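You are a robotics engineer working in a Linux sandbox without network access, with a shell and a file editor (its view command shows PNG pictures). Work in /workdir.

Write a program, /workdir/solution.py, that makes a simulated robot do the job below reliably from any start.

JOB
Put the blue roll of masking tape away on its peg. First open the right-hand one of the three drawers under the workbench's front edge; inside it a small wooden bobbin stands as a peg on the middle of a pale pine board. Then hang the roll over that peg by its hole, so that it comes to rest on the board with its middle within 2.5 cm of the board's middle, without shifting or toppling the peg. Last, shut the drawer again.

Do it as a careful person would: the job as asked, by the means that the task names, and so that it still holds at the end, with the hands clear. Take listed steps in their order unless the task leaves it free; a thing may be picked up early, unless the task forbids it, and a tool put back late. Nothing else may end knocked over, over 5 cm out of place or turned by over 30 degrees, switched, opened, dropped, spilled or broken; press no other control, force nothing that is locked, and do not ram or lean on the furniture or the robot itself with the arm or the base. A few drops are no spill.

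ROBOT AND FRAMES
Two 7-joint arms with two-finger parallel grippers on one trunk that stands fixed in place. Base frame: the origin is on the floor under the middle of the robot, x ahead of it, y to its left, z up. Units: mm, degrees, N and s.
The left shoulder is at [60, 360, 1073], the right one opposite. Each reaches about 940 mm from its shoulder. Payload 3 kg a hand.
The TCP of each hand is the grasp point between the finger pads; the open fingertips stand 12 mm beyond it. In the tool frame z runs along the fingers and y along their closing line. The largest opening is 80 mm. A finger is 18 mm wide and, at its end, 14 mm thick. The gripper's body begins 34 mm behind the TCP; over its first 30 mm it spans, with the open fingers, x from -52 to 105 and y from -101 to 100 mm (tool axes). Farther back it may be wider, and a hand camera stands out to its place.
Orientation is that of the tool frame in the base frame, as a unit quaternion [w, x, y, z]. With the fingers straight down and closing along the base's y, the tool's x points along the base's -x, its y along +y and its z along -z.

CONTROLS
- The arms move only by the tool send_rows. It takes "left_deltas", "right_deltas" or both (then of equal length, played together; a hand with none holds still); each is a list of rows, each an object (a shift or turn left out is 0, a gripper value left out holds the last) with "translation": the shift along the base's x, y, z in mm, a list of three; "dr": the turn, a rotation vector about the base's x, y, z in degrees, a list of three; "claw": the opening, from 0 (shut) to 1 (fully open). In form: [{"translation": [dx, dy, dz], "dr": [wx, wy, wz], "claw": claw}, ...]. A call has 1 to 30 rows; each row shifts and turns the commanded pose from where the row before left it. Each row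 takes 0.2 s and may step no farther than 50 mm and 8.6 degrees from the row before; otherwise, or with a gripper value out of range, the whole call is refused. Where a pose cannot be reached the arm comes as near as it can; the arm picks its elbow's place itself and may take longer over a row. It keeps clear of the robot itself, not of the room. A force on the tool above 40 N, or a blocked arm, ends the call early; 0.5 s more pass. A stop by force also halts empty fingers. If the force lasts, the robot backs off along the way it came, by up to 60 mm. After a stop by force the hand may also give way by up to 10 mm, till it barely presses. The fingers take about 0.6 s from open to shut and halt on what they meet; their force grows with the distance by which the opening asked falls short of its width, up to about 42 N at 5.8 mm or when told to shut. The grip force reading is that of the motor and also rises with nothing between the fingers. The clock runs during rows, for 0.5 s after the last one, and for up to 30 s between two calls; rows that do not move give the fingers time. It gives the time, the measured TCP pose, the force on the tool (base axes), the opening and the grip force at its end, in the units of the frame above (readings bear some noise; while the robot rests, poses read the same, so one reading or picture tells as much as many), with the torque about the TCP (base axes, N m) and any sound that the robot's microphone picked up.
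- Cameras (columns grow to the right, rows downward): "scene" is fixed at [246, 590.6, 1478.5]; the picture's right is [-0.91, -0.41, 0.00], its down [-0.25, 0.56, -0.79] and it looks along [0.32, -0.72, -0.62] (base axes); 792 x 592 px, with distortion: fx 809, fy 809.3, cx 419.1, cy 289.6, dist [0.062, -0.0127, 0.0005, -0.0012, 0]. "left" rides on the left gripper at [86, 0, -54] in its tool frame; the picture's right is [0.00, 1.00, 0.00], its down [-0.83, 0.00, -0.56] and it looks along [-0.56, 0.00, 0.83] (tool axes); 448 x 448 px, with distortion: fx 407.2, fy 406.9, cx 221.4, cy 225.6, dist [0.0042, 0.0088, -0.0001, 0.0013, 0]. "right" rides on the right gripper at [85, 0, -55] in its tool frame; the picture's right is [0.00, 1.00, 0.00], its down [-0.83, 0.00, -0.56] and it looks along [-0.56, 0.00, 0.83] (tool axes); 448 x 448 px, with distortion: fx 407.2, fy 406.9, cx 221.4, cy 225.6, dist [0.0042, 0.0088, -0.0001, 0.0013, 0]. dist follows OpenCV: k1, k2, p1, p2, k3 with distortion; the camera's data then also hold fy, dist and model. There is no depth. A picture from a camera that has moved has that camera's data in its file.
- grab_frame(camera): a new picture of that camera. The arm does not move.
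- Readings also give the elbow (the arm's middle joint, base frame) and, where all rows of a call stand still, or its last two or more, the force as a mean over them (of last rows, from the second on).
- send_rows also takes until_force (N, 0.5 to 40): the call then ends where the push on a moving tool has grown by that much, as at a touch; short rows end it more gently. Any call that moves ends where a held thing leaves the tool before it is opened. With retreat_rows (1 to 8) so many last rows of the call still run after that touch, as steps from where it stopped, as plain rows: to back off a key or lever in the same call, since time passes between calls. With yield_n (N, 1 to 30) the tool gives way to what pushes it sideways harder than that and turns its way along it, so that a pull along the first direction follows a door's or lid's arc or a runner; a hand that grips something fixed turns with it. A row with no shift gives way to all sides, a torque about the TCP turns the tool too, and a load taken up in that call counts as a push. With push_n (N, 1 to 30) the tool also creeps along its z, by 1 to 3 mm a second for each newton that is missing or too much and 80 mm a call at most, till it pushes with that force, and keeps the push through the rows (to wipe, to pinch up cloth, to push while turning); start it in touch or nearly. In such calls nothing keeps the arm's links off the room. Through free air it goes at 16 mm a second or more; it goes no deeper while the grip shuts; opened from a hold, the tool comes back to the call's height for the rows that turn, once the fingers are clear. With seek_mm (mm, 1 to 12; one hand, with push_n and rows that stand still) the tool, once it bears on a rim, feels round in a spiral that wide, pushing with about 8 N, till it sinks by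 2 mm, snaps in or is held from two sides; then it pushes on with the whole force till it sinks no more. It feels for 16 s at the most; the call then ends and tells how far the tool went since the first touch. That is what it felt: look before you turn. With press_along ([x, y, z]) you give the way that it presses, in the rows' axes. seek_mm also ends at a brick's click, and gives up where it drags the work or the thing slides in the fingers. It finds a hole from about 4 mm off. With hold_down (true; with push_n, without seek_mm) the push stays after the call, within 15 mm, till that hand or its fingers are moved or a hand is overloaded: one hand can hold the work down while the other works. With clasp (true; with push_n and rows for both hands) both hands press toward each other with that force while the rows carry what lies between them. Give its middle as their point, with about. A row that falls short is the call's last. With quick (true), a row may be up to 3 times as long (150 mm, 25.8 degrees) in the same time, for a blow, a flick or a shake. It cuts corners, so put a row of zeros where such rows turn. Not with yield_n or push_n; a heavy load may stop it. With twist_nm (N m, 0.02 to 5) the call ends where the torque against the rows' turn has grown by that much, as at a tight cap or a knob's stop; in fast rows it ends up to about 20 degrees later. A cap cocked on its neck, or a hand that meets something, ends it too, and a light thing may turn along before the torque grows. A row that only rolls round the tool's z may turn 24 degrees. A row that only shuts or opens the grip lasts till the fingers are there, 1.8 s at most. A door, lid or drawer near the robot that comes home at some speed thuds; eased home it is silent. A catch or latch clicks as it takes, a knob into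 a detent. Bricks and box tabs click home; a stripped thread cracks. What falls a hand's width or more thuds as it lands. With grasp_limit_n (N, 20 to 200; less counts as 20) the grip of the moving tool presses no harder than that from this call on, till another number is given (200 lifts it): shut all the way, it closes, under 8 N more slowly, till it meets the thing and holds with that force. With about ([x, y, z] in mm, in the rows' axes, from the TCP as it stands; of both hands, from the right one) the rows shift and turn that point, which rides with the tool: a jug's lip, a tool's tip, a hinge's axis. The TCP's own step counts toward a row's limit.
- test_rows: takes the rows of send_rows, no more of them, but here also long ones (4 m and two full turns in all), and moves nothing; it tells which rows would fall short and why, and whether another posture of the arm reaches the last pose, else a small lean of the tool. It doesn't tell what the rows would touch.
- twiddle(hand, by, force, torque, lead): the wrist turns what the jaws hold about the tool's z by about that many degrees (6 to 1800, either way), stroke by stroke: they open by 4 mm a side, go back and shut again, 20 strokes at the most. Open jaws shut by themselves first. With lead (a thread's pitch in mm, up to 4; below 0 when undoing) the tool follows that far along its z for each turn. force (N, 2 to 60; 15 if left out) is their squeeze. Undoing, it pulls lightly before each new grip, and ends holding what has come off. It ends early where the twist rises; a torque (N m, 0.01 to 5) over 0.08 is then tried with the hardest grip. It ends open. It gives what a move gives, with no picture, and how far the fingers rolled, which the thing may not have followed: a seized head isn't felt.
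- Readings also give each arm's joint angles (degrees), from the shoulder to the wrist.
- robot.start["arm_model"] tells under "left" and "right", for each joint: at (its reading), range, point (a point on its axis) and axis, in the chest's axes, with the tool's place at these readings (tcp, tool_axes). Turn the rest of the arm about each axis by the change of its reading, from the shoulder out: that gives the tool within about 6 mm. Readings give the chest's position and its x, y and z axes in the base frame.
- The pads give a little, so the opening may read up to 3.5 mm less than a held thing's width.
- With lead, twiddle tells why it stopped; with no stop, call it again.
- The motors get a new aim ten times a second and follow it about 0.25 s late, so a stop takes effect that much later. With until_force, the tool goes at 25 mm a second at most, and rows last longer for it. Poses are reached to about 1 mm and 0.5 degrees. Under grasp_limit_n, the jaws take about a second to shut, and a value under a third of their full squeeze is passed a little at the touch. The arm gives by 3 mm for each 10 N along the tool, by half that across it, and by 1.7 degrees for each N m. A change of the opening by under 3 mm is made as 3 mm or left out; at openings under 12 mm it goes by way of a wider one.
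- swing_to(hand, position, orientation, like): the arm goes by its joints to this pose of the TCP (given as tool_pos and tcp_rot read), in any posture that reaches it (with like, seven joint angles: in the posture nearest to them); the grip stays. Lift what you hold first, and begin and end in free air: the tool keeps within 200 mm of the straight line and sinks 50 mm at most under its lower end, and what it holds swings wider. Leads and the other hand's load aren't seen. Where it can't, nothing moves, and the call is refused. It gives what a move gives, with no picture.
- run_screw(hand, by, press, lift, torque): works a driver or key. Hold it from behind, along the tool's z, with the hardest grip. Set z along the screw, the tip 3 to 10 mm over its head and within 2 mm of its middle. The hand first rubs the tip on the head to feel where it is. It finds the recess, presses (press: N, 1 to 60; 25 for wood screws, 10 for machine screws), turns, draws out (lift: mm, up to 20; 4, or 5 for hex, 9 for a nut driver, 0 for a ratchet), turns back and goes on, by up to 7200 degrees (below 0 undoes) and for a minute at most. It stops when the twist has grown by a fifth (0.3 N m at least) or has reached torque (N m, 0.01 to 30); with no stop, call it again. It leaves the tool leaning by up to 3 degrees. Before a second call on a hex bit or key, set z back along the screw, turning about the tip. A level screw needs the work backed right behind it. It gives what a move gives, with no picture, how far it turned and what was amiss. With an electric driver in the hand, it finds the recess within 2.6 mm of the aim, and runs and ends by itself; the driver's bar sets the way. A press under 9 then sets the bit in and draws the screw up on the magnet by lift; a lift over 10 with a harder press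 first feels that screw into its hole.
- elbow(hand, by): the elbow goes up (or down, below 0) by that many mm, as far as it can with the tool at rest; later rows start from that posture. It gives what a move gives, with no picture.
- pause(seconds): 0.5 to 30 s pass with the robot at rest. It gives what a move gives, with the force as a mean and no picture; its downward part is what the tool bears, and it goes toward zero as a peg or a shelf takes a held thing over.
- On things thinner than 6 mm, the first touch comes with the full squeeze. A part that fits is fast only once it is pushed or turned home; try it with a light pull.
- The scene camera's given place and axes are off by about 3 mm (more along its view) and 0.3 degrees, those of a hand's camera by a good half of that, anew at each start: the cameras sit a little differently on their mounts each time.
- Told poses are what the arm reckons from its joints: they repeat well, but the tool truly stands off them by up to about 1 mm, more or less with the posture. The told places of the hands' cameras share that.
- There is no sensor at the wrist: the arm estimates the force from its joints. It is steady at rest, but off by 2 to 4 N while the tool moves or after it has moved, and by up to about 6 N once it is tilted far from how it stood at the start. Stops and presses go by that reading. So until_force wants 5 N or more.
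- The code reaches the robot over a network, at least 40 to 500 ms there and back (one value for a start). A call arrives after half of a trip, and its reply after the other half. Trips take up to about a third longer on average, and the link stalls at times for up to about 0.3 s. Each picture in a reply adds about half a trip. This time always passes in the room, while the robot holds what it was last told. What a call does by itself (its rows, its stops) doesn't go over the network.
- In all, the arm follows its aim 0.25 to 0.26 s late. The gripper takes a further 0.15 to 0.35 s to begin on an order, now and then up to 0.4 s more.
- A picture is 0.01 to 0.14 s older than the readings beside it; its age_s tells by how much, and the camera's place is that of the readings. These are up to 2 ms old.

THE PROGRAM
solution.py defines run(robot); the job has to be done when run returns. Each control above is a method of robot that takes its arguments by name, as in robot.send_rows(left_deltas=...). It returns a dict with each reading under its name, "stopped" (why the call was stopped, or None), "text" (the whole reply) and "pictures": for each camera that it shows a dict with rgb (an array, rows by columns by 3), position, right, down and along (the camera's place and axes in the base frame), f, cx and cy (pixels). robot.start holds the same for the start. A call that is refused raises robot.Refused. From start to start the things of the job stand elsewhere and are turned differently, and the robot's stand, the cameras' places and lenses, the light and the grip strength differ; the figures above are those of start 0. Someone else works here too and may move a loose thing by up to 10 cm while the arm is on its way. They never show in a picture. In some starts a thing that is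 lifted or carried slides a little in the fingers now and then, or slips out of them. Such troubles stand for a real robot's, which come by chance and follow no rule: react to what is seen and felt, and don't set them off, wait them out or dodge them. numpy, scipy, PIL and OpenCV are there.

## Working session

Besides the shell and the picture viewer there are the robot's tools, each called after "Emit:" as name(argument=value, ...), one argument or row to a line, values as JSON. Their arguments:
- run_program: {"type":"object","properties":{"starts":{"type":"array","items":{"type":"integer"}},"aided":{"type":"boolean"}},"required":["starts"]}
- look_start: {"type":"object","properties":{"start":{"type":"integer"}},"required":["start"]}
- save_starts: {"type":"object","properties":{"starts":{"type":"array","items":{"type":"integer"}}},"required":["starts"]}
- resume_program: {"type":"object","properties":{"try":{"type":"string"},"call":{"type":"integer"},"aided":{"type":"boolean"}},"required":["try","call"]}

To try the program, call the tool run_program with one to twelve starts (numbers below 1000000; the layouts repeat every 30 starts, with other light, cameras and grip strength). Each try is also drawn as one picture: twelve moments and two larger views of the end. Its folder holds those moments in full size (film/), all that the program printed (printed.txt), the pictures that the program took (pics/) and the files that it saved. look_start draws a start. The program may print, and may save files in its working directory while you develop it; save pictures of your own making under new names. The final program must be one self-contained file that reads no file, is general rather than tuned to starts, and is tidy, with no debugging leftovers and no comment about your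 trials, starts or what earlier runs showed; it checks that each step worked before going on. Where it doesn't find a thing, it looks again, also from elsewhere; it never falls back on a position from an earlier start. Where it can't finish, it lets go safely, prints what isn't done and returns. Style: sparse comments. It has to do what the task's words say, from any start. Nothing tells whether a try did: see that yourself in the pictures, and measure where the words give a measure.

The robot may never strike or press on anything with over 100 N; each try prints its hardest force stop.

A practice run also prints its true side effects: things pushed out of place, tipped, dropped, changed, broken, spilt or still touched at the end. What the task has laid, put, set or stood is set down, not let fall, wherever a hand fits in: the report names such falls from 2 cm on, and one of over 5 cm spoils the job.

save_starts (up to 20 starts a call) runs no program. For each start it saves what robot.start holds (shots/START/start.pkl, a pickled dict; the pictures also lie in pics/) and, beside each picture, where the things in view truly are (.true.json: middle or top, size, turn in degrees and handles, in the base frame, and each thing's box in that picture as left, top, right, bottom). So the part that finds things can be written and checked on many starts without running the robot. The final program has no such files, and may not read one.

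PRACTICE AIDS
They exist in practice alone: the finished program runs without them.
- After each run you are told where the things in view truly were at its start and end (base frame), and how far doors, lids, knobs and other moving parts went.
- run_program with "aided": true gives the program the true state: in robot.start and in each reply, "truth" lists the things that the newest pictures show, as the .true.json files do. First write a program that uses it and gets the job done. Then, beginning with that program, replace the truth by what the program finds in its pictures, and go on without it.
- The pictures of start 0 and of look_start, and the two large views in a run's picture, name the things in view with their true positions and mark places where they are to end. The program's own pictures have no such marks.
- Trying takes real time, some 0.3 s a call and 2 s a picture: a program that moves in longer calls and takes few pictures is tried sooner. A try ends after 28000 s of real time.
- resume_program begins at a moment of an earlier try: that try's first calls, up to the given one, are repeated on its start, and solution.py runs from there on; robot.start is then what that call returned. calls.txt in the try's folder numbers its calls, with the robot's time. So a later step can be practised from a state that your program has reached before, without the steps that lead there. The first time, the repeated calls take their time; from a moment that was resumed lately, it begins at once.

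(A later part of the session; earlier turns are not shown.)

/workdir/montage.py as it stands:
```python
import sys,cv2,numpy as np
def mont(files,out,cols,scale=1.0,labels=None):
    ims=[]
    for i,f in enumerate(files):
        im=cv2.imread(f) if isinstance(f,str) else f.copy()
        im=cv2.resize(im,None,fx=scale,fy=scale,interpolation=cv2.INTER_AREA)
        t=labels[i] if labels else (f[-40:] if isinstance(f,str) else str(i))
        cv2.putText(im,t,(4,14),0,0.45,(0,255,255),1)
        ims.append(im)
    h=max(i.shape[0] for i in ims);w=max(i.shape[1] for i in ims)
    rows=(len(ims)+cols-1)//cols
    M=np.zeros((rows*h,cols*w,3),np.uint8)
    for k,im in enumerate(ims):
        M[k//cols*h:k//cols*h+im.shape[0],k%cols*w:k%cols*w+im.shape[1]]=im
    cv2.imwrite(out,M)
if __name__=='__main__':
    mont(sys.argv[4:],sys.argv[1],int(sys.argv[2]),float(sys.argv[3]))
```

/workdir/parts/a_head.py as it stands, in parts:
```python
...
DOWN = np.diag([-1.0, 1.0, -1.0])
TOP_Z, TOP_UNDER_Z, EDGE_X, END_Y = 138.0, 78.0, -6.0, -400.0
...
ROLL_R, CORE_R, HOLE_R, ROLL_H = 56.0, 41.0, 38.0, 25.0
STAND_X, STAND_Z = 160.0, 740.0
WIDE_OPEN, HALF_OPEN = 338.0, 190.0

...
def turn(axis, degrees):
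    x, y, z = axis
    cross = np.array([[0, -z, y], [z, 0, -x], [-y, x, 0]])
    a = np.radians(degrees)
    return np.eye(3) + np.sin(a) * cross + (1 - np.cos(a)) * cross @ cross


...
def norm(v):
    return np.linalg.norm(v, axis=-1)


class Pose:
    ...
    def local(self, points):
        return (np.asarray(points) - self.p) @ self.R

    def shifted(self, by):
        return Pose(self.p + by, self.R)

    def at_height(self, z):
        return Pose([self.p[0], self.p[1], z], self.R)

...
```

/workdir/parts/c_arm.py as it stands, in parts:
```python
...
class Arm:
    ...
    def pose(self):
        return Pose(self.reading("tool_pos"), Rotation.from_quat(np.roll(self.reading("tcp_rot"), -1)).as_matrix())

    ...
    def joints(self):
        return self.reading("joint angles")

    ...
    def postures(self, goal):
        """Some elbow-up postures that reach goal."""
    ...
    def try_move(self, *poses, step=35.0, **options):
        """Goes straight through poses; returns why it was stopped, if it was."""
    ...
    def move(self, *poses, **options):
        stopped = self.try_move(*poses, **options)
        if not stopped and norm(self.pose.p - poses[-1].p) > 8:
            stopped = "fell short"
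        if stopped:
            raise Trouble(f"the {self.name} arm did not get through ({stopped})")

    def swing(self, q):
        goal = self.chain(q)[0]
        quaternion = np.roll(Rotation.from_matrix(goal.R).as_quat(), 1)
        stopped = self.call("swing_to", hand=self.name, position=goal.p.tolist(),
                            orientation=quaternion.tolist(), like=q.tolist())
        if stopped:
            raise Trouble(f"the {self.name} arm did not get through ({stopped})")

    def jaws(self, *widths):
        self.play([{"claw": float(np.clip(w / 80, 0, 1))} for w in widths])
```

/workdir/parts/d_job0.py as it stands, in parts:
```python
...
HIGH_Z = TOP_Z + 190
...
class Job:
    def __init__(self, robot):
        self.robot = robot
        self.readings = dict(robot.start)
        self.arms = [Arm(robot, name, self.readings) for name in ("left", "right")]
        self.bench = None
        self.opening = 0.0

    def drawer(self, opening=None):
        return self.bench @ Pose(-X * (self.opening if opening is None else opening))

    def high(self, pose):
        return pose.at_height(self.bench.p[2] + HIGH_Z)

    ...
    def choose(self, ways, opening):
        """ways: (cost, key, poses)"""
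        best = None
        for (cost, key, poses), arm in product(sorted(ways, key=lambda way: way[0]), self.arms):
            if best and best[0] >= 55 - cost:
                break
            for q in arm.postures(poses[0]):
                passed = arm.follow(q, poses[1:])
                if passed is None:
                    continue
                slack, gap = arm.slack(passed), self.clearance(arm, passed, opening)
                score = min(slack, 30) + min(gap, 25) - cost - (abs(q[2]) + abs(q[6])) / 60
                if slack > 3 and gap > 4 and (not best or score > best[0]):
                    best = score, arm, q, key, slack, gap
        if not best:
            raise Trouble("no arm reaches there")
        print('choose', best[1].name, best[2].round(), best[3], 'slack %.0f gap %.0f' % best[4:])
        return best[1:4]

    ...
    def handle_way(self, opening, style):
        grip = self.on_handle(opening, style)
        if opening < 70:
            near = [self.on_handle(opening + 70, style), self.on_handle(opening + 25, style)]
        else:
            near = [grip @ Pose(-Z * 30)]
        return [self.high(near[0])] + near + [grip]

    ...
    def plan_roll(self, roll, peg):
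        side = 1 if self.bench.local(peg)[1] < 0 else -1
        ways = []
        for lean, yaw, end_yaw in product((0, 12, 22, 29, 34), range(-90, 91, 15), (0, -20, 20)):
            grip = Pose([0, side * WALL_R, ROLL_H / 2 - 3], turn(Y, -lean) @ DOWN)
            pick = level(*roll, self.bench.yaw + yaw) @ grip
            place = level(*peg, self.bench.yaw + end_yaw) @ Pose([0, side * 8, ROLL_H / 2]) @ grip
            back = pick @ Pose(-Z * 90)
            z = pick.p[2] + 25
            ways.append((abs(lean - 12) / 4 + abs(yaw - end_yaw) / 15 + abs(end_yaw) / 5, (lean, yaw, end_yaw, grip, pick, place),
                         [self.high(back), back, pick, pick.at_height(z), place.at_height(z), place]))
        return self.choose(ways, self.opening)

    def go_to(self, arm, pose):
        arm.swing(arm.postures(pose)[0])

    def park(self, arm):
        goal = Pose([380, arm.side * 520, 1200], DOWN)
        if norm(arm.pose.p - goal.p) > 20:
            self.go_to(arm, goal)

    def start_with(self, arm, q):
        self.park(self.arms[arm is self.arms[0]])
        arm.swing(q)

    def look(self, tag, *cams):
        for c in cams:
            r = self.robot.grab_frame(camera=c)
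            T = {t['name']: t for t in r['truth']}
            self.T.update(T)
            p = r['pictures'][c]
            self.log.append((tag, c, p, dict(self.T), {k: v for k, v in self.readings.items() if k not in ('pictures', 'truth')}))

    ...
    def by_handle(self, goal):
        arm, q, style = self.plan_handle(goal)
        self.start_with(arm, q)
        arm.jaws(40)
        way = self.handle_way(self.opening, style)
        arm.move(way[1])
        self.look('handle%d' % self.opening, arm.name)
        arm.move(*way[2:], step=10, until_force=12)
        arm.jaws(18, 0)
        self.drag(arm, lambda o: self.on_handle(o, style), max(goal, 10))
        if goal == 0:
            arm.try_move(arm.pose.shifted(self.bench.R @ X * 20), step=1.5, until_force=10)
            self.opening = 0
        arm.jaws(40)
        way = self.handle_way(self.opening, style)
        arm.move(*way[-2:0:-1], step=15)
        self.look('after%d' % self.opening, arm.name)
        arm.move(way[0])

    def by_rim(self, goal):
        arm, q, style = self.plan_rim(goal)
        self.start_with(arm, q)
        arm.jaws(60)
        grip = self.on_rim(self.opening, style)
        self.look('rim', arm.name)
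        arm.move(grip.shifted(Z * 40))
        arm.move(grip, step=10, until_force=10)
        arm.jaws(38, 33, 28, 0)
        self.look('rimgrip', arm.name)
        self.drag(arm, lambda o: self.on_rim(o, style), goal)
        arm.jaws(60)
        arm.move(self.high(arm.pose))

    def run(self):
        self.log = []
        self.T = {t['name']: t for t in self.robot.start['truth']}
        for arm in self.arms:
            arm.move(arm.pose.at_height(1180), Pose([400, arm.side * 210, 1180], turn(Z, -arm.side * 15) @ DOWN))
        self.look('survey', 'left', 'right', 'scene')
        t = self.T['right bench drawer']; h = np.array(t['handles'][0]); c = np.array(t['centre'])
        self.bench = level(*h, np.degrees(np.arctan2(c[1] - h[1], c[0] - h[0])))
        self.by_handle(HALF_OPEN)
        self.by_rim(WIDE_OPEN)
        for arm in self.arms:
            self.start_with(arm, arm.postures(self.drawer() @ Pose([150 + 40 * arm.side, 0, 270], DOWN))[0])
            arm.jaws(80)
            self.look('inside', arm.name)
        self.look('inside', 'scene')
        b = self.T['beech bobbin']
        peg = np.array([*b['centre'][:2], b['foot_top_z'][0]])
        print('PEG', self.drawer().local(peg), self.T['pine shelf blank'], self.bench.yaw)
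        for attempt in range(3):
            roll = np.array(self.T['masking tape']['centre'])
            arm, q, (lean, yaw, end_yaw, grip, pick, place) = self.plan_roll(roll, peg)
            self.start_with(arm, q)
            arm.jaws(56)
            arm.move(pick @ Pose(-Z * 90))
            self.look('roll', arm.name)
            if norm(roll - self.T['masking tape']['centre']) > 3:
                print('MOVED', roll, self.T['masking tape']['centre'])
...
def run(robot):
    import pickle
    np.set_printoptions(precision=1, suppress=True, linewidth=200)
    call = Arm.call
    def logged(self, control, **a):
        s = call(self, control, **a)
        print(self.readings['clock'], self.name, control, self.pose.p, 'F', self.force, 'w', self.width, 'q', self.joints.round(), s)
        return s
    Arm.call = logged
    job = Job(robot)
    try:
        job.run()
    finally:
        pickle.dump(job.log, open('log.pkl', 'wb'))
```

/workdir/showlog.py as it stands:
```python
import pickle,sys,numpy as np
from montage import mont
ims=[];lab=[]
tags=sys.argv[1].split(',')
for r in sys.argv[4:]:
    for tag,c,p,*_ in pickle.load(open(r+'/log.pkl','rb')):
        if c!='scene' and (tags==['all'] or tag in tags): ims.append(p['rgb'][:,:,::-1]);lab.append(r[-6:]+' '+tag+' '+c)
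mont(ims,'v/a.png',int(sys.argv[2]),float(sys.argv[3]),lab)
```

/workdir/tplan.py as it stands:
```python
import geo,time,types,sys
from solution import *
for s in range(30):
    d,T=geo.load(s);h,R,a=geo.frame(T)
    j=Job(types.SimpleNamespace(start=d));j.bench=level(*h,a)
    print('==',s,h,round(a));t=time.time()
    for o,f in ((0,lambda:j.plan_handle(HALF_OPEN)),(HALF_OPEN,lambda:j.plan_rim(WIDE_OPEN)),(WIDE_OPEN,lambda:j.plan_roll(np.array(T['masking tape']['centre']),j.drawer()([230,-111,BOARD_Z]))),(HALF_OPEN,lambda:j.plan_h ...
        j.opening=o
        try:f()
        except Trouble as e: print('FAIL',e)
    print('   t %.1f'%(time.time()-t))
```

View /workdir/v/a.png

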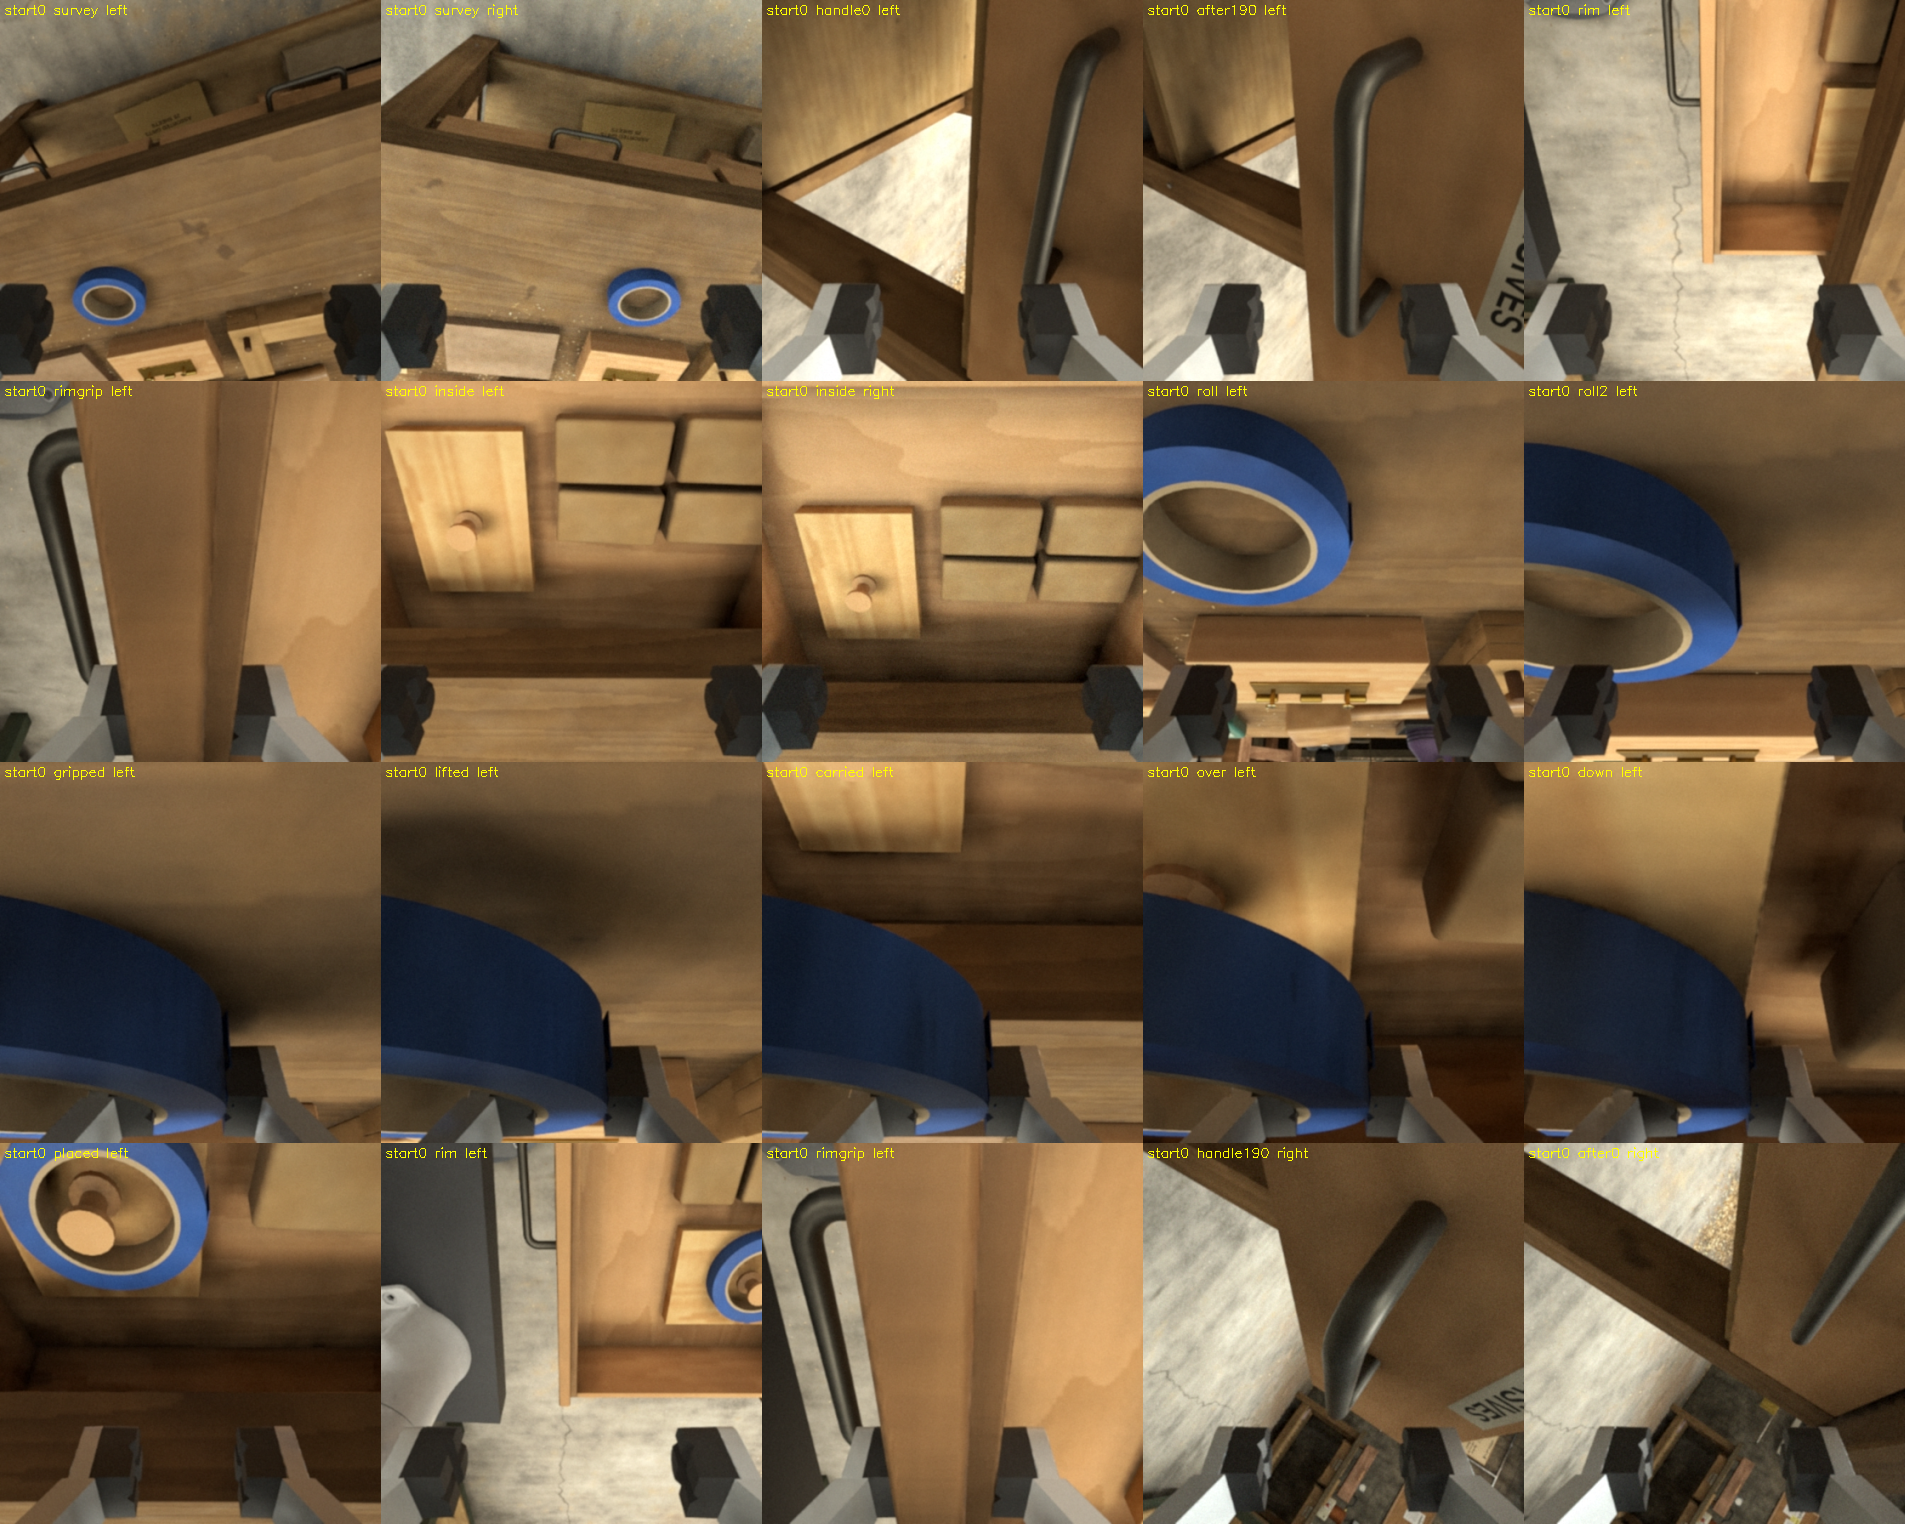

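```bash
cd /workdir; python3 - <<'E'
import re
p='parts/a_head.py';s=open(p).read()
s=s.replace("WIDE_OPEN, HALF_OPEN = 338.0, 190.0","WIDE_OPEN, HALF_OPEN = 352.0, 176.0");open(p,'w').write(s)
p='parts/d_job0.py';s=open(p).read()
s=s.replace("""place.at_height(z), place]))""","""self.shaft(place, peg).at_height(z), self.shaft(place, peg), place.shifted(Z * 48), place]))""")
s=s.replace("""    def go_to(self""","""    def shaft(self, place, peg):
        return place.shifted(Z * 48 - self.bench.R @ X * max(0, self.bench.local(peg)[0] - EDGE_X + ROLL_R + 20))

    def unload(self, arm):
        arm.try_move(arm.pose.shifted(arm.pose.R @ (arm.force @ arm.pose.R * [0.15, 0.15, 0.3])))

    def go_to(self""")
s=s.replace("[380, arm.side * 520, 1200]","[400, arm.side * 480, 1130]")
s=s.replace("""            self.opening = 0
        arm.jaws(40)""","""            self.opening = 0
        self.unload(arm)
        arm.jaws(40)""")
s=s.replace("""style), goal)
        arm.jaws(60)""","""style), goal)
        self.unload(arm)
        arm.jaws(60)""")
s=s.replace("""        self.look('rimgrip', arm.name)
""","")
s=s.replace("""        self.by_rim(WIDE_OPEN)
        for arm in self.arms:
            self.start_with(arm, arm.postures(self.drawer() @ Pose([150 + 40 * arm.side, 0, 270], DOWN))[0])
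            arm.jaws(80)
            self.look('inside', arm.name)
        self.look('inside', 'scene')
""","""        self.by_rim(WIDE_OPEN)
        views = [self.drawer() @ Pose(p, DOWN) for p in ([170, 0, HIGH_Z], [220, -110, 190], [300, -110, 240])]
        arm, q, _ = self.choose([(0, 0, views)], self.opening)
        self.start_with(arm, q)
        arm.jaws(80)
        for v in views:
            arm.move(v)
            self.look('inside', arm.name)
        arm.move(self.high(arm.pose))
""")
s=s.replace("near = [grip @ Pose(-Z * 30)]","near = [grip @ Pose(-Z * 27)]")
s=s.replace("""        self.look('handle%d' % self.opening, arm.name)
""","""        self.look('handle%d' % self.opening, arm.name)
        if len(way) > 3:
            arm.move(way.pop(2))
            self.look('close', arm.name)
""")
s=s.replace("""        print(self.readings['clock'], self.name, control, self.pose.p, 'F', self.force, 'w', self.width, 'q', self.joints.round(), s)""",
"""        print(self.readings['clock'], self.name, control, self.pose.p, 'F', self.force, 'w', self.width, 'q', self.joints.round(), s, [l for l in self.readings['text'].split('\\n') if not l.startswith(('left', 'right', 'chest', 'clock'))], file=out)""")
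s=s.replace("    call = Arm.call\n","    call = Arm.call\n    out = open('moves.txt', 'w')\n")
s=s.replace("        pickle.dump(","        out.close()\n        pickle.dump(")
s=s.replace("best[3], 'slack","str(best[3])[:14], 'slack").replace(", self.T['pine shelf blank'], self.bench.yaw)",")")
open(p,'w').write(s)
E
cat parts/a_head.py parts/c_arm.py parts/d_job0.py > solution.py; python3 tplan.py | grep -E "FAIL|gap [0-9]$|slack 1?[0-9] "
```

```text
choose left [ 22.  45.   3.  61. -22.  50.  41.] (29, 0, -20, < slack 14 gap 19
choose left [ -0.  24.  28. 104.  85.   4. -11.] (0, -1) slack 15 gap 18
choose left [-14.   3.  34. 127. 105.  15. -28.] (0, -1) slack 17 gap 18
```

Emit:
run_program(
  starts=[1,2,3,5,6,7,8,16,23,24,26,29],
  aided=true,
)

```text
start 1: the program ran to its end; ended at 164 s after 96 calls; force stops 0; side effects: none; picture: runs/005_start1/film.png
truly, at the start (base frame, mm): right bench drawer middle [780.0, 41.0, 722.0], slid to 0.0 (shut 0.0, open 359.0); masking tape middle [735.0, -73.0, 882.0], turned -99.0 degrees
truly, at the end (base frame, mm): right bench drawer middle [780.0, 41.0, 722.0], slid to -0.0 (shut 0.0, open 359.0); masking tape middle [819.0, -59.0, 723.0], turned -101.0 degrees; pine shelf blank middle [819.0, -68.0, 698.0], turned 1.0 degrees; beech bobbin middle [819.0, -68.0, 728.0], turned -89.0 degrees
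truly, parts that move: right bench drawer slides from 0 (shut) to 359 (open) mm: 0 at the start, 0 to 350.4 on the way, -0 at the end; second screw thread slides from 0 (shut) to 12 (open) mm: 0 at the start, 0 to 0 on the way, 0 at the end; second brass screw turns from 0 (shut) to 2160 (open) degrees: 0 at the start, 0 to 0 on the way, 0 at the end
choose right [ 51.  -1.  -4. 132. -85.  37.  24.] (0, -1) slack 38 gap 18
choose right [ 53.  13.  -0. 104.  -0.  64. -38.] (100, 90) slack 42 gap 16
choose left [ 45. -14.  -0. 136.   0.  58.  47.] 0 slack 38 gap 131
PEG [ 252.2 -109.7  -21. ]
choose right [28. 28.  0. 84. -7. 57. 30.] (12, 0, 0, <<r slack 37 gap 52
choose right [ 68.  -3.  -0. 124.  -0.  59. -23.] (100, 90) slack 42 gap 16
choose right [ 67. -14.  -4. 145. -78.  49.  28.] (0, -1) slack 28 gap 18

start 2: the program ran to its end; ended at 153 s after 96 calls; force stops 0; side effects: none; picture: runs/005_start2/film.png
truly, at the start (base frame, mm): right bench drawer middle [878.0, 108.0, 707.0], slid to 0.0 (shut 0.0, open 359.0); masking tape middle [806.0, 72.0, 867.0], turned 141.0 degrees; walnut peg middle [982.0, 425.0, 905.0], slid to 0.0 (shut 0.0, open 22.0)
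truly, at the end (base frame, mm): right bench drawer middle [878.0, 108.0, 707.0], slid to -0.0 (shut 0.0, open 359.0); masking tape middle [911.0, 7.0, 708.0], turned 142.0 degrees; pine shelf blank middle [911.0, -2.0, 683.0], turned 1.0 degrees; beech bobbin middle [911.0, -2.0, 714.0], turned -89.0 degrees; cork block middle [832.0, 147.0, 688.0], turned -90.0 degrees
truly, parts that move: right bench drawer slides from 0 (shut) to 359 (open) mm: 0 at the start, 0 to 350.6 on the way, -0 at the end; walnut peg slides from 0 (shut) to 22 (open) mm: 0 at the start, 0 to 0 on the way, 0 at the end; second brass screw turns from 0 (shut) to 2160 (open) degrees: 0 at the start, 0 to 0 on the way, 0 at the end
choose right [ 24.  19.  24. 109. -87.  41.  18.] (0, -1) slack 30 gap 18
choose right [ 44.  21.   0.  94.   0.  65. -47.] (0, 90) slack 46 gap 16
choose left [ 32.  -7.  -0. 131.  -0.  56.  33.] 0 slack 43 gap 132
PEG [ 245.9 -109.5  -21. ]
choose left [19. 35.  0. 75. -5. 59. 23.] (12, 0, 0, <<r slack 41 gap 51
choose right [ 57.   1.  -0. 121.   0.  58. -35.] (0, 90) slack 45 gap 16
choose right [ 32.   6.  24. 126. -83.  45.  26.] (0, -1) slack 30 gap 18

start 3: the program ran to its end; ended at 150 s after 105 calls; force stops 0; side effects: none; picture: runs/005_start3/film.png
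truly, at the start (base frame, mm): right bench drawer middle [781.0, -170.0, 706.0], slid to 0.0 (shut 0.0, open 359.0); masking tape middle [723.0, 74.0, 866.0], turned 11.0 degrees
truly, at the end (base frame, mm): right bench drawer middle [781.0, -170.0, 706.0], slid to -0.0 (shut 0.0, open 359.0)
truly, parts that move: right bench drawer slides from 0 (shut) to 359 (open) mm: 0 at the start, 0 to 350.8 on the way, -0 at the end; second screw thread slides from 0 (shut) to 12 (open) mm: 0 at the start, 0 to 0 on the way, 0 at the end; second brass screw turns from 0 (shut) to 2160 (open) degrees: 0 at the start, 0 to 0 on the way, 0 at the end; walnut peg slides from 0 (shut) to 22 (open) mm: 0 at the start, 0 to 0 on the way, 0 at the end; brass screw turns from 0 (shut) to 2160 (open) degrees: 0 at the start, 0 to 0 on the way, 0 at the end; screw thread slides from 0 (shut) to 12 (open) mm: 0 at the start, 0 to 0 on the way, 0 at the end; middle bench drawer slides from 0 (shut) to 359 (open) mm: 0 at the start, 0 to 0 on the way, 0 at the end
choose left [ 58.  14.  -2. 114. -79.  41.  21.] (0, 1) slack 32 gap 18
choose left [ 53.  16.   0. 102.   0.  62. -40.] (0, -90) slack 44 gap 16
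choose left [ 57.  10.   0. 110.   0.  60.  53.] 0 slack 35 gap 132
PEG [ 286.2 -110.5  -21. ]
choose left [ 21.  14.   1. 111. -12.  34.  26.] (22, 0, 0, <<r slack 41 gap 33
MOVED2 [723.  74. 866.] [746.0, 17.0, 866.0]
choose left [ 24.  22.   1. 100. -13.  39.  30.] (22, 0, 0, <<r slack 40 gap 33
MOVED [746.  17. 866.] [759.0, -15.0, 866.0]
choose left [ 26.  26.   1.  92. -14.  42.  32.] (22, 0, 0, <<r slack 40 gap 33
choose left [ 68.  -0.   0. 123.   0.  57. -26.] (0, -90) slack 44 gap 16
choose left [ 71.   4.  -3. 127. -76.  50.  28.] (0, 1) slack 31 gap 18

start 5: the program ran to its end; ended at 149 s after 96 calls; force stops 0; side effects: none; picture: runs/005_start5/film.png
truly, at the start (base frame, mm): right bench drawer middle [838.0, -45.0, 721.0], slid to 0.0 (shut 0.0, open 359.0); masking tape middle [658.0, -205.0, 881.0], turned 158.0 degrees
truly, at the end (base frame, mm): right bench drawer middle [838.0, -45.0, 721.0], slid to 0.0 (shut 0.0, open 359.0); masking tape middle [814.0, -144.0, 722.0], turned 159.0 degrees; pine shelf blank middle [813.0, -153.0, 697.0], turned -6.0 degrees
truly, parts that move: right bench drawer slides from 0 (shut) to 359 (open) mm: 0 at the start, 0 to 349.9 on the way, 0 at the end
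choose right [ 43.   1.  -4. 129. -85.  37.  23.] (0, -1) slack 39 gap 18
choose right [ 45.  15.  -0. 100.   0.  65. -39.] (100, 90) slack 45 gap 16
choose left [ 43.  -2.   0. 123.   0.  59.  38.] 0 slack 51 gap 131
PEG [ 202.  -108.9  -21. ]
choose right [19. 16. -0. 99.  0. 65. 24.] (0, 0, 0, <<ru slack 38 gap 29
choose right [ 60.  -0.  -0. 121.   0.  60. -24.] (100, 90) slack 45 gap 16
choose right [ 58. -11.  -4. 142. -79.  48.  27.] (0, -1) slack 31 gap 18

start 6: the program crashed; ended at 102 s after 59 calls; force stops 1, the hardest at 55 N; side effects: masking tape tipped; masking tape is still touched; picture: runs/005_start6/film.png
truly, at the start (base frame, mm): right bench drawer middle [776.0, 108.0, 722.0], slid to 0.0 (shut 0.0, open 359.0); masking tape middle [686.0, 342.0, 882.0], turned -26.0 degrees
truly, at the end (base frame, mm): right bench drawer middle [426.0, 74.0, 722.0], slid to 350.9 (shut 0.0, open 359.0); masking tape middle [541.0, -21.0, 847.0], turned -37.0 degrees; pine shelf blank middle [550.0, -24.0, 698.0], turned 6.0 degrees; beech bobbin middle [550.0, -24.0, 729.0], turned -84.0 degrees; cork block middle [527.0, 125.0, 703.0], turned -88.0 degrees; cork block middle [460.0, 118.0, 703.0], turned -86.0 degrees; cork block middle [516.0, 245.0, 703.0], turned -86.0 degrees; cork block middle [448.0, 238.0, 703.0], turned -86.0 degrees; cherry panel middle [958.0, 45.0, 879.0], turned -81.0 degrees
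truly, parts that move: right bench drawer slides from 0 (shut) to 359 (open) mm: 0 at the start, 0 to 350.9 on the way, 350.9 at the end; second screw thread slides from 0 (shut) to 12 (open) mm: 0 at the start, 0 to 0 on the way, 0 at the end; second brass screw turns from 0 (shut) to 2160 (open) degrees: 0 at the start, 0 to 0 on the way, 0 at the end; walnut peg slides from 0 (shut) to 22 (open) mm: 0 at the start, 0 to 0 on the way, 0 at the end; brass screw turns from 0 (shut) to 2160 (open) degrees: 0 at the start, 0 to 0 on the way, 0 at the end; second wire nail slides from 0 (shut) to 22 (open) mm: 0 at the start, 0 to 0 on the way, 0 at the end; middle bench drawer slides from 0 (shut) to 359 (open) mm: 0 at the start, 0 to 0 on the way, 0 at the end; screw thread slides from 0 (shut) to 12 (open) mm: 0 at the start, 0 to 0 on the way, 0 at the end
choose right [ 53.   3.  -3. 126. -84.  35.  22.] (0, -1) slack 39 gap 18
choose right [ 49.   5.  -0. 114.   0.  61. -46.] (0, 90) slack 29 gap 16
choose right [ 53.  -1.  -0. 122.   0.  60.  48.] 0 slack 37 gap 132
PEG [ 328.8 -109.2  -21. ]
choose left [ 30.  -5. -33. 136. -11.  19.  12.] (29, 0, 20, << slack 30 gap 12
Traceback (most recent call last):
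  File "solution.py", line 478, in run
    job.run()
    ~~~~~~~^^
  File "solution.py", line 453, in run
    arm.move(place.shifted(Z * 48), step=20)
    ~~~~~~~~^^^^^^^^^^^^^^^^^^^^^^^^^^^^^^^^
  File "solution.py", line 225, in move
    raise Trouble(f"the {self.name} arm did not get through ({stopped})")
<run_path>.Trouble: the left arm did not get through (stopped in row 6 (left hand): the force on the tool passed its limit at 55 N (the readings are from after the stop); the commanded pose is now the measured one)

start 7: the program ran to its end; ended at 150 s after 96 calls; force stops 0; side effects: none; picture: runs/005_start7/film.png
truly, at the start (base frame, mm): right bench drawer middle [737.0, -134.0, 713.0], slid to 0.0 (shut 0.0, open 359.0); masking tape middle [626.0, -257.0, 873.0], turned -150.0 degrees; pencilled beech rail middle [663.0, -461.0, 873.0], turned -48.0 degrees; cherry panel middle [801.0, -315.0, 870.0], turned -133.0 degrees
truly, at the end (base frame, mm): right bench drawer middle [737.0, -134.0, 713.0], slid to -0.0 (shut 0.0, open 359.0); masking tape middle [686.0, -226.0, 714.0], turned 179.0 degrees; pine shelf blank middle [679.0, -232.0, 689.0], turned -46.0 degrees; beech bobbin middle [679.0, -232.0, 720.0], turned -136.0 degrees; cork block middle [735.0, -74.0, 694.0], turned -137.0 degrees
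truly, parts that move: right bench drawer slides from 0 (shut) to 359 (open) mm: 0 at the start, 0 to 350.8 on the way, -0 at the end; second screw thread slides from 0 (shut) to 12 (open) mm: 0 at the start, 0 to 0 on the way, 0 at the end
choose right [ 36.  27.  25.  94. -64.  89.  35.] (0, -1) slack 27 gap 18
choose right [47. 18.  0. 98.  0. 64.  3.] (0, 90) slack 53 gap 16
choose left [ 27. -15.   0. 138.   0.  57. -18.] 0 slack 32 gap 132
PEG [ 247.5 -109.2  -21. ]
choose left [ 59.  46. -22.  58.  11.  68.  26.] (12, 30, 0, << slack 30 gap 51
choose right [62. 24.  0. 89.  0. 67. 18.] (0, 90) slack 53 gap 16
choose right [ 50.  35.  25.  81. -61. 101.  38.] (0, -1) slack 27 gap 18

start 8: the program ran to its end; ended at 158 s after 96 calls; force stops 0; side effects: none; picture: runs/005_start8/film.png
truly, at the start (base frame, mm): right bench drawer middle [815.0, 102.0, 714.0], slid to 0.0 (shut 0.0, open 359.0); masking tape middle [833.0, -17.0, 874.0], turned 1.0 degrees; walnut peg middle [895.0, 426.0, 912.0], slid to 0.0 (shut 0.0, open 22.0); screw thread middle [951.0, 308.0, 909.0], slid to 0.0 (shut 0.0, open 12.0); second screw thread middle [958.0, 245.0, 909.0], slid to 0.0 (shut 0.0, open 12.0); brass hinge leaf middle [958.0, 277.0, 905.0], turned -85.0 degrees; hinge board middle [955.0, 276.0, 881.0], turned -85.0 degrees
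truly, at the end (base frame, mm): right bench drawer middle [815.0, 102.0, 714.0], slid to -0.0 (shut 0.0, open 359.0); masking tape middle [902.0, 9.0, 715.0], turned 2.0 degrees; pine shelf blank middle [901.0, 0.0, 690.0], turned 5.0 degrees; beech bobbin middle [901.0, 0.0, 720.0], turned -85.0 degrees
truly, parts that move: right bench drawer slides from 0 (shut) to 359 (open) mm: 0 at the start, 0 to 351.1 on the way, -0 at the end; walnut peg slides from 0 (shut) to 22 (open) mm: 0 at the start, 0 to 0 on the way, 0 at the end; screw thread slides from 0 (shut) to 12 (open) mm: 0 at the start, 0 to 0 on the way, 0 at the end; second screw thread slides from 0 (shut) to 12 (open) mm: 0 at the start, 0 to 0 on the way, 0 at the end; second brass screw turns from 0 (shut) to 2160 (open) degrees: 0 at the start, 0 to 0 on the way, 0 at the end; brass screw turns from 0 (shut) to 2160 (open) degrees: 0 at the start, 0 to 0 on the way, 0 at the end; moisture meter switch slides from 0 (shut) to 12 (open) mm: -0 at the start, -0 to -0 on the way, -0 at the end
choose right [ 49.   8.  -3. 122. -87.  32.  22.] (0, -1) slack 36 gap 18
choose right [ 46.   9.   0. 110.   0.  61. -49.] (0, 90) slack 32 gap 16
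choose right [ 50.   3.  -0. 118.   0.  59.  44.] 0 slack 43 gap 132
PEG [ 290.2 -110.6  -21. ]
choose left [ 41.  42. -21.  69.   3.  53.  30.] (22, 0, 0, <<r slack 33 gap 29
choose right [ 60. -11.  -0. 134.  -0.  57. -35.] (0, 90) slack 32 gap 16
choose right [ 62.  -6.  -4. 138. -83.  42.  27.] (0, -1) slack 36 gap 18

start 16: the program ran to its end; ended at 178 s after 104 calls; force stops 0; side effects: none; picture: runs/005_start16/film.png
truly, at the start (base frame, mm): right bench drawer middle [900.0, 139.0, 719.0], slid to 0.0 (shut 0.0, open 359.0); masking tape middle [889.0, 5.0, 880.0], turned 73.0 degrees
truly, at the end (base frame, mm): right bench drawer middle [900.0, 139.0, 719.0], slid to 0.0 (shut 0.0, open 359.0); masking tape middle [1009.0, 49.0, 721.0], turned 72.0 degrees; pine shelf blank middle [1010.0, 40.0, 696.0], turned 7.0 degrees; beech bobbin middle [1017.0, 41.0, 726.0], turned -83.0 degrees
truly, parts that move: right bench drawer slides from 0 (shut) to 359 (open) mm: 0 at the start, 0 to 350.3 on the way, 0 at the end; walnut peg slides from 0 (shut) to 22 (open) mm: 0 at the start, 0 to 0 on the way, 0 at the end; second brass screw turns from 0 (shut) to 2160 (open) degrees: 0 at the start, 0 to 0 on the way, 0 at the end; second screw thread slides from 0 (shut) to 12 (open) mm: 0 at the start, 0 to 0 on the way, 0 at the end
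choose right [ 43.  20.  -2. 106. -82.  28.  12.] (0, -1) slack 29 gap 18
choose right [ 43.  24.  -0.  88.   0.  68. -54.] (0, 90) slack 46 gap 16
choose left [ 31.  -4.   0. 125.   0.  59.  38.] 0 slack 49 gap 131
PEG [ 312.4 -109.2  -21. ]
choose left [ 37.  43. -18.  70.  -8.  40.  38.] (34, 0, 0, <<r slack 23 gap 8
MOVED [889.   5. 880.] [863.0, 68.0, 880.0]
choose left [ 36.  41. -22.  68.  -1.  56.  44.] (22, 15, 20, < slack 36 gap 22
MOVED [863.  68. 880.] [858.0, 81.0, 880.0]
choose left [ 36.  39. -22.  72.  -1.  55.  43.] (22, 15, 20, < slack 41 gap 22
choose right [ 53.   0.  -0. 120.   0.  59. -43.] (0, 90) slack 46 gap 16
choose right [ 54.   4.  -3. 125. -85.  35.  22.] (0, -1) slack 29 gap 18

start 23: the program crashed; ended at 67 s after 43 calls; force stops 0; side effects: none; picture: runs/005_start23/film.png
truly, at the start (base frame, mm): right bench drawer middle [844.0, 340.0, 714.0], slid to 0.0 (shut 0.0, open 359.0); masking tape middle [759.0, 311.0, 875.0], turned -133.0 degrees; walnut peg middle [697.0, 639.0, 913.0], slid to 0.0 (shut 0.0, open 22.0); oak frame rail middle [657.0, 677.0, 882.0], turned -44.0 degrees; second brass screw middle [862.0, 540.0, 917.0], turned to 0.0 degrees (shut 0.0, open 2160.0); second screw thread middle [862.0, 540.0, 910.0], slid to 0.0 (shut 0.0, open 12.0); brass hinge leaf middle [841.0, 565.0, 906.0], turned -44.0 degrees; hinge board middle [839.0, 562.0, 882.0], turned -44.0 degrees; oak stile middle [732.0, 674.0, 882.0], turned -44.0 degrees
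truly, at the end (base frame, mm): right bench drawer middle [599.0, 90.0, 714.0], slid to 349.8 (shut 0.0, open 359.0); masking tape middle [759.0, 311.0, 875.0], turned -133.0 degrees; pine shelf blank middle [765.0, 102.0, 691.0], turned 46.0 degrees; beech bobbin middle [765.0, 102.0, 721.0], turned -44.0 degrees; cork block middle [651.0, 202.0, 696.0], turned -48.0 degrees; cork block middle [605.0, 152.0, 696.0], turned -46.0 degrees
truly, parts that move: right bench drawer slides from 0 (shut) to 359 (open) mm: 0 at the start, 0 to 349.8 on the way, 349.8 at the end; walnut peg slides from 0 (shut) to 22 (open) mm: 0 at the start, 0 to 0 on the way, 0 at the end; second brass screw turns from 0 (shut) to 2160 (open) degrees: 0 at the start, 0 to 0 on the way, 0 at the end; second screw thread slides from 0 (shut) to 12 (open) mm: 0 at the start, 0 to 0 on the way, 0 at the end
choose left [ 34.  13.  -1. 114. -66.  62.  27.] (0, 1) slack 34 gap 18
choose left [ 26.  11.   0. 107.  -0.  62. -18.] (0, -90) slack 52 gap 16
choose left [ 31.   8.   0. 111.  -0.  61.  77.] 0 slack 42 gap 131
PEG [ 339.7 -109.5  -21. ]
Traceback (most recent call last):
  File "solution.py", line 478, in run
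    job.run()
    ~~~~~~~^^
  File "solution.py", line 431, in run
    arm, q, (lean, yaw, end_yaw, grip, pick, place) = self.plan_roll(roll, peg)
                                                      ~~~~~~~~~~~~~~^^^^^^^^^^^
  File "solution.py", line 332, in plan_roll
    return self.choose(ways, self.opening)
           ~~~~~~~~~~~^^^^^^^^^^^^^^^^^^^^
  File "solution.py", line 287, in choose
    raise Trouble("no arm reaches there")
<run_path>.Trouble: no arm reaches there

start 24: the program ran to its end; ended at 179 s after 103 calls; force stops 0; side effects: none; picture: runs/005_start24/film.png
truly, at the start (base frame, mm): right bench drawer middle [759.0, 220.0, 713.0], slid to 0.0 (shut 0.0, open 359.0); masking tape middle [631.0, 278.0, 873.0], turned -89.0 degrees; oak frame rail middle [601.0, 572.0, 881.0], turned -49.0 degrees; brass screw middle [751.0, 466.0, 916.0], turned to 0.0 degrees (shut 0.0, open 2160.0); screw thread middle [751.0, 466.0, 909.0], slid to 0.0 (shut 0.0, open 12.0); second brass screw middle [793.0, 418.0, 916.0], turned to 0.0 degrees (shut 0.0, open 2160.0); brass hinge leaf middle [775.0, 444.0, 905.0], turned -49.0 degrees; second screw thread middle [793.0, 418.0, 909.0], slid to 0.0 (shut 0.0, open 12.0); hinge board middle [772.0, 442.0, 881.0], turned -49.0 degrees
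truly, at the end (base frame, mm): right bench drawer middle [759.0, 220.0, 713.0], slid to 0.0 (shut 0.0, open 359.0)
truly, parts that move: right bench drawer slides from 0 (shut) to 359 (open) mm: 0 at the start, 0 to 350.7 on the way, 0 at the end; brass screw turns from 0 (shut) to 2160 (open) degrees: 0 at the start, 0 to 0 on the way, 0 at the end; screw thread slides from 0 (shut) to 12 (open) mm: 0 at the start, 0 to 0 on the way, 0 at the end; second brass screw turns from 0 (shut) to 2160 (open) degrees: 0 at the start, 0 to 0 on the way, 0 at the end; second screw thread slides from 0 (shut) to 12 (open) mm: 0 at the start, 0 to 0 on the way, 0 at the end; middle bench drawer slides from 0 (shut) to 359 (open) mm: 0 at the start, 0 to 0 on the way, 0 at the end; walnut peg slides from 0 (shut) to 22 (open) mm: 0 at the start, 0 to 0 on the way, 0 at the end; cordless driver chuck turns from 0 (shut) to 360 (open) degrees: -0 at the start, -0 to -0 on the way, -0 at the end
choose left [ 49.   9.  -1. 118. -62.  69.  32.] (0, 1) slack 37 gap 18
choose left [ 40.   5.  -0. 116.   0.  60. -10.] (0, -90) slack 50 gap 16
choose right [ 39.  -5.  -0. 127.   0.  57.  -2.] 0 slack 47 gap 132
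PEG [ 297.4 -109.8  -21. ]
choose right [51. 41. -0. 68.  3. 49. -6.] (22, 15, 20, < slack 30 gap 32
MOVED2 [631. 278. 873.] [702.0, 313.0, 873.0]
choose left [ 34.   1. -31. 127. -18.  34.  42.] (22, -15, 0, < slack 26 gap 22
choose left [ 58.   4.  -0. 116.   0.  60.   8.] (0, -90) slack 50 gap 16
choose left [ 63.  12.  -0. 114. -55.  80.  36.] (0, 1) slack 36 gap 18

start 26: the program crashed; ended at 72 s after 44 calls; force stops 0; side effects: none; picture: runs/005_start26/film.png
truly, at the start (base frame, mm): right bench drawer middle [821.0, -144.0, 707.0], slid to 0.0 (shut 0.0, open 359.0); masking tape middle [686.0, -200.0, 867.0], turned -123.0 degrees
truly, at the end (base frame, mm): right bench drawer middle [563.0, 92.0, 707.0], slid to 349.9 (shut 0.0, open 359.0); masking tape middle [686.0, -200.0, 867.0], turned -123.0 degrees; pine shelf blank middle [583.0, -76.0, 683.0], turned -43.0 degrees; beech bobbin middle [583.0, -76.0, 713.0], turned -133.0 degrees; cork block middle [628.0, 86.0, 688.0], turned -134.0 degrees; cork block middle [679.0, 41.0, 688.0], turned -136.0 degrees; cork block middle [760.0, 129.0, 688.0], turned -134.0 degrees; cork block middle [710.0, 175.0, 688.0], turned -134.0 degrees
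truly, parts that move: right bench drawer slides from 0 (shut) to 359 (open) mm: 0 at the start, 0 to 349.9 on the way, 349.9 at the end
choose right [ 47.  19.  -2. 108. -75.  52.  37.] (20, -1) slack 31 gap 15
choose right [41. 24. -0. 90.  0. 66. -6.] (0, 90) slack 51 gap 16
choose left [ 27.  -2.  -0. 125.  -0.  57. -15.] 0 slack 47 gap 131
PEG [ 342.8 -110.1  -21. ]
Traceback (most recent call last):
  File "solution.py", line 478, in run
    job.run()
    ~~~~~~~^^
  File "solution.py", line 431, in run
    arm, q, (lean, yaw, end_yaw, grip, pick, place) = self.plan_roll(roll, peg)
                                                      ~~~~~~~~~~~~~~^^^^^^^^^^^
  File "solution.py", line 332, in plan_roll
    return self.choose(ways, self.opening)
           ~~~~~~~~~~~^^^^^^^^^^^^^^^^^^^^
  File "solution.py", line 287, in choose
    raise Trouble("no arm reaches there")
<run_path>.Trouble: no arm reaches there

start 29: the program ran to its end; ended at 160 s after 96 calls; force stops 0; side effects: none; picture: runs/005_start29/film.png
truly, at the start (base frame, mm): right bench drawer middle [966.0, -76.0, 714.0], slid to 0.0 (shut 0.0, open 359.0); masking tape middle [776.0, -102.0, 874.0], turned 155.0 degrees
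truly, at the end (base frame, mm): right bench drawer middle [966.0, -76.0, 714.0], slid to 0.0 (shut 0.0, open 359.0)
truly, parts that move: right bench drawer slides from 0 (shut) to 359 (open) mm: 0 at the start, 0 to 350.5 on the way, 0 at the end
choose left [ -0.  24.  28. 104.  85.   4. -11.] (0, -1) slack 15 gap 18
choose left [19. 23.  0. 89. -0. 67. 71.] (0, 90) slack 39 gap 16
choose left [ 18.  14.   0. 103.  -0.  63. -21.] 0 slack 52 gap 131
PEG [ 299.3 -110.8  -21. ]
choose right [ 25.  42.   0.  62. -10.  69.  52.] (12, 15, 20, < slack 33 gap 26
choose left [ 13.  -5.  -0. 127.  -0.  58.  64.] (0, 90) slack 39 gap 16
choose left [-14.   3.  34. 127. 105.  15. -28.] (0, -1) slack 17 gap 18
```

```bash
cd /workdir; python3 showlog.py lifted,carried,over,down,placed 5 0.7 runs/005_start16 runs/005_start24 runs/005_start29 runs/005_start5 runs/005_start6; cat parts/a_head.py parts/c_arm.py > solution.py; cat >> solution.py <<'E'
def run(robot):
    rd=dict(robot.start)
    L,R=Arm(robot,'left',rd),Arm(robot,'right',rd)
    R.move(Pose([420,-200,1270],DOWN))
    p=robot.grab_frame(camera='right')['pictures']['right']
    a=np.array(p['along']);c=np.array(p['position'])
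    z=np.array([0,-1.,0]);a=a-z*(a@z);a/=norm(a)
    for spin,w in ((0,80),(90,18),(-90,18)):
        M=np.c_[np.cross(-a,z),-a,z]@turn(Z,spin)
        g=Pose(c+a*330+z*50,M)
        qs=L.postures(g);print(qs)
        if not qs: continue
        L.swing(qs[0]);L.jaws(w)
        robot.grab_frame(camera='right')
        print('POSE',L.pose.p.tolist(),L.pose.R.tolist())
E
```

```text
(no output)
```

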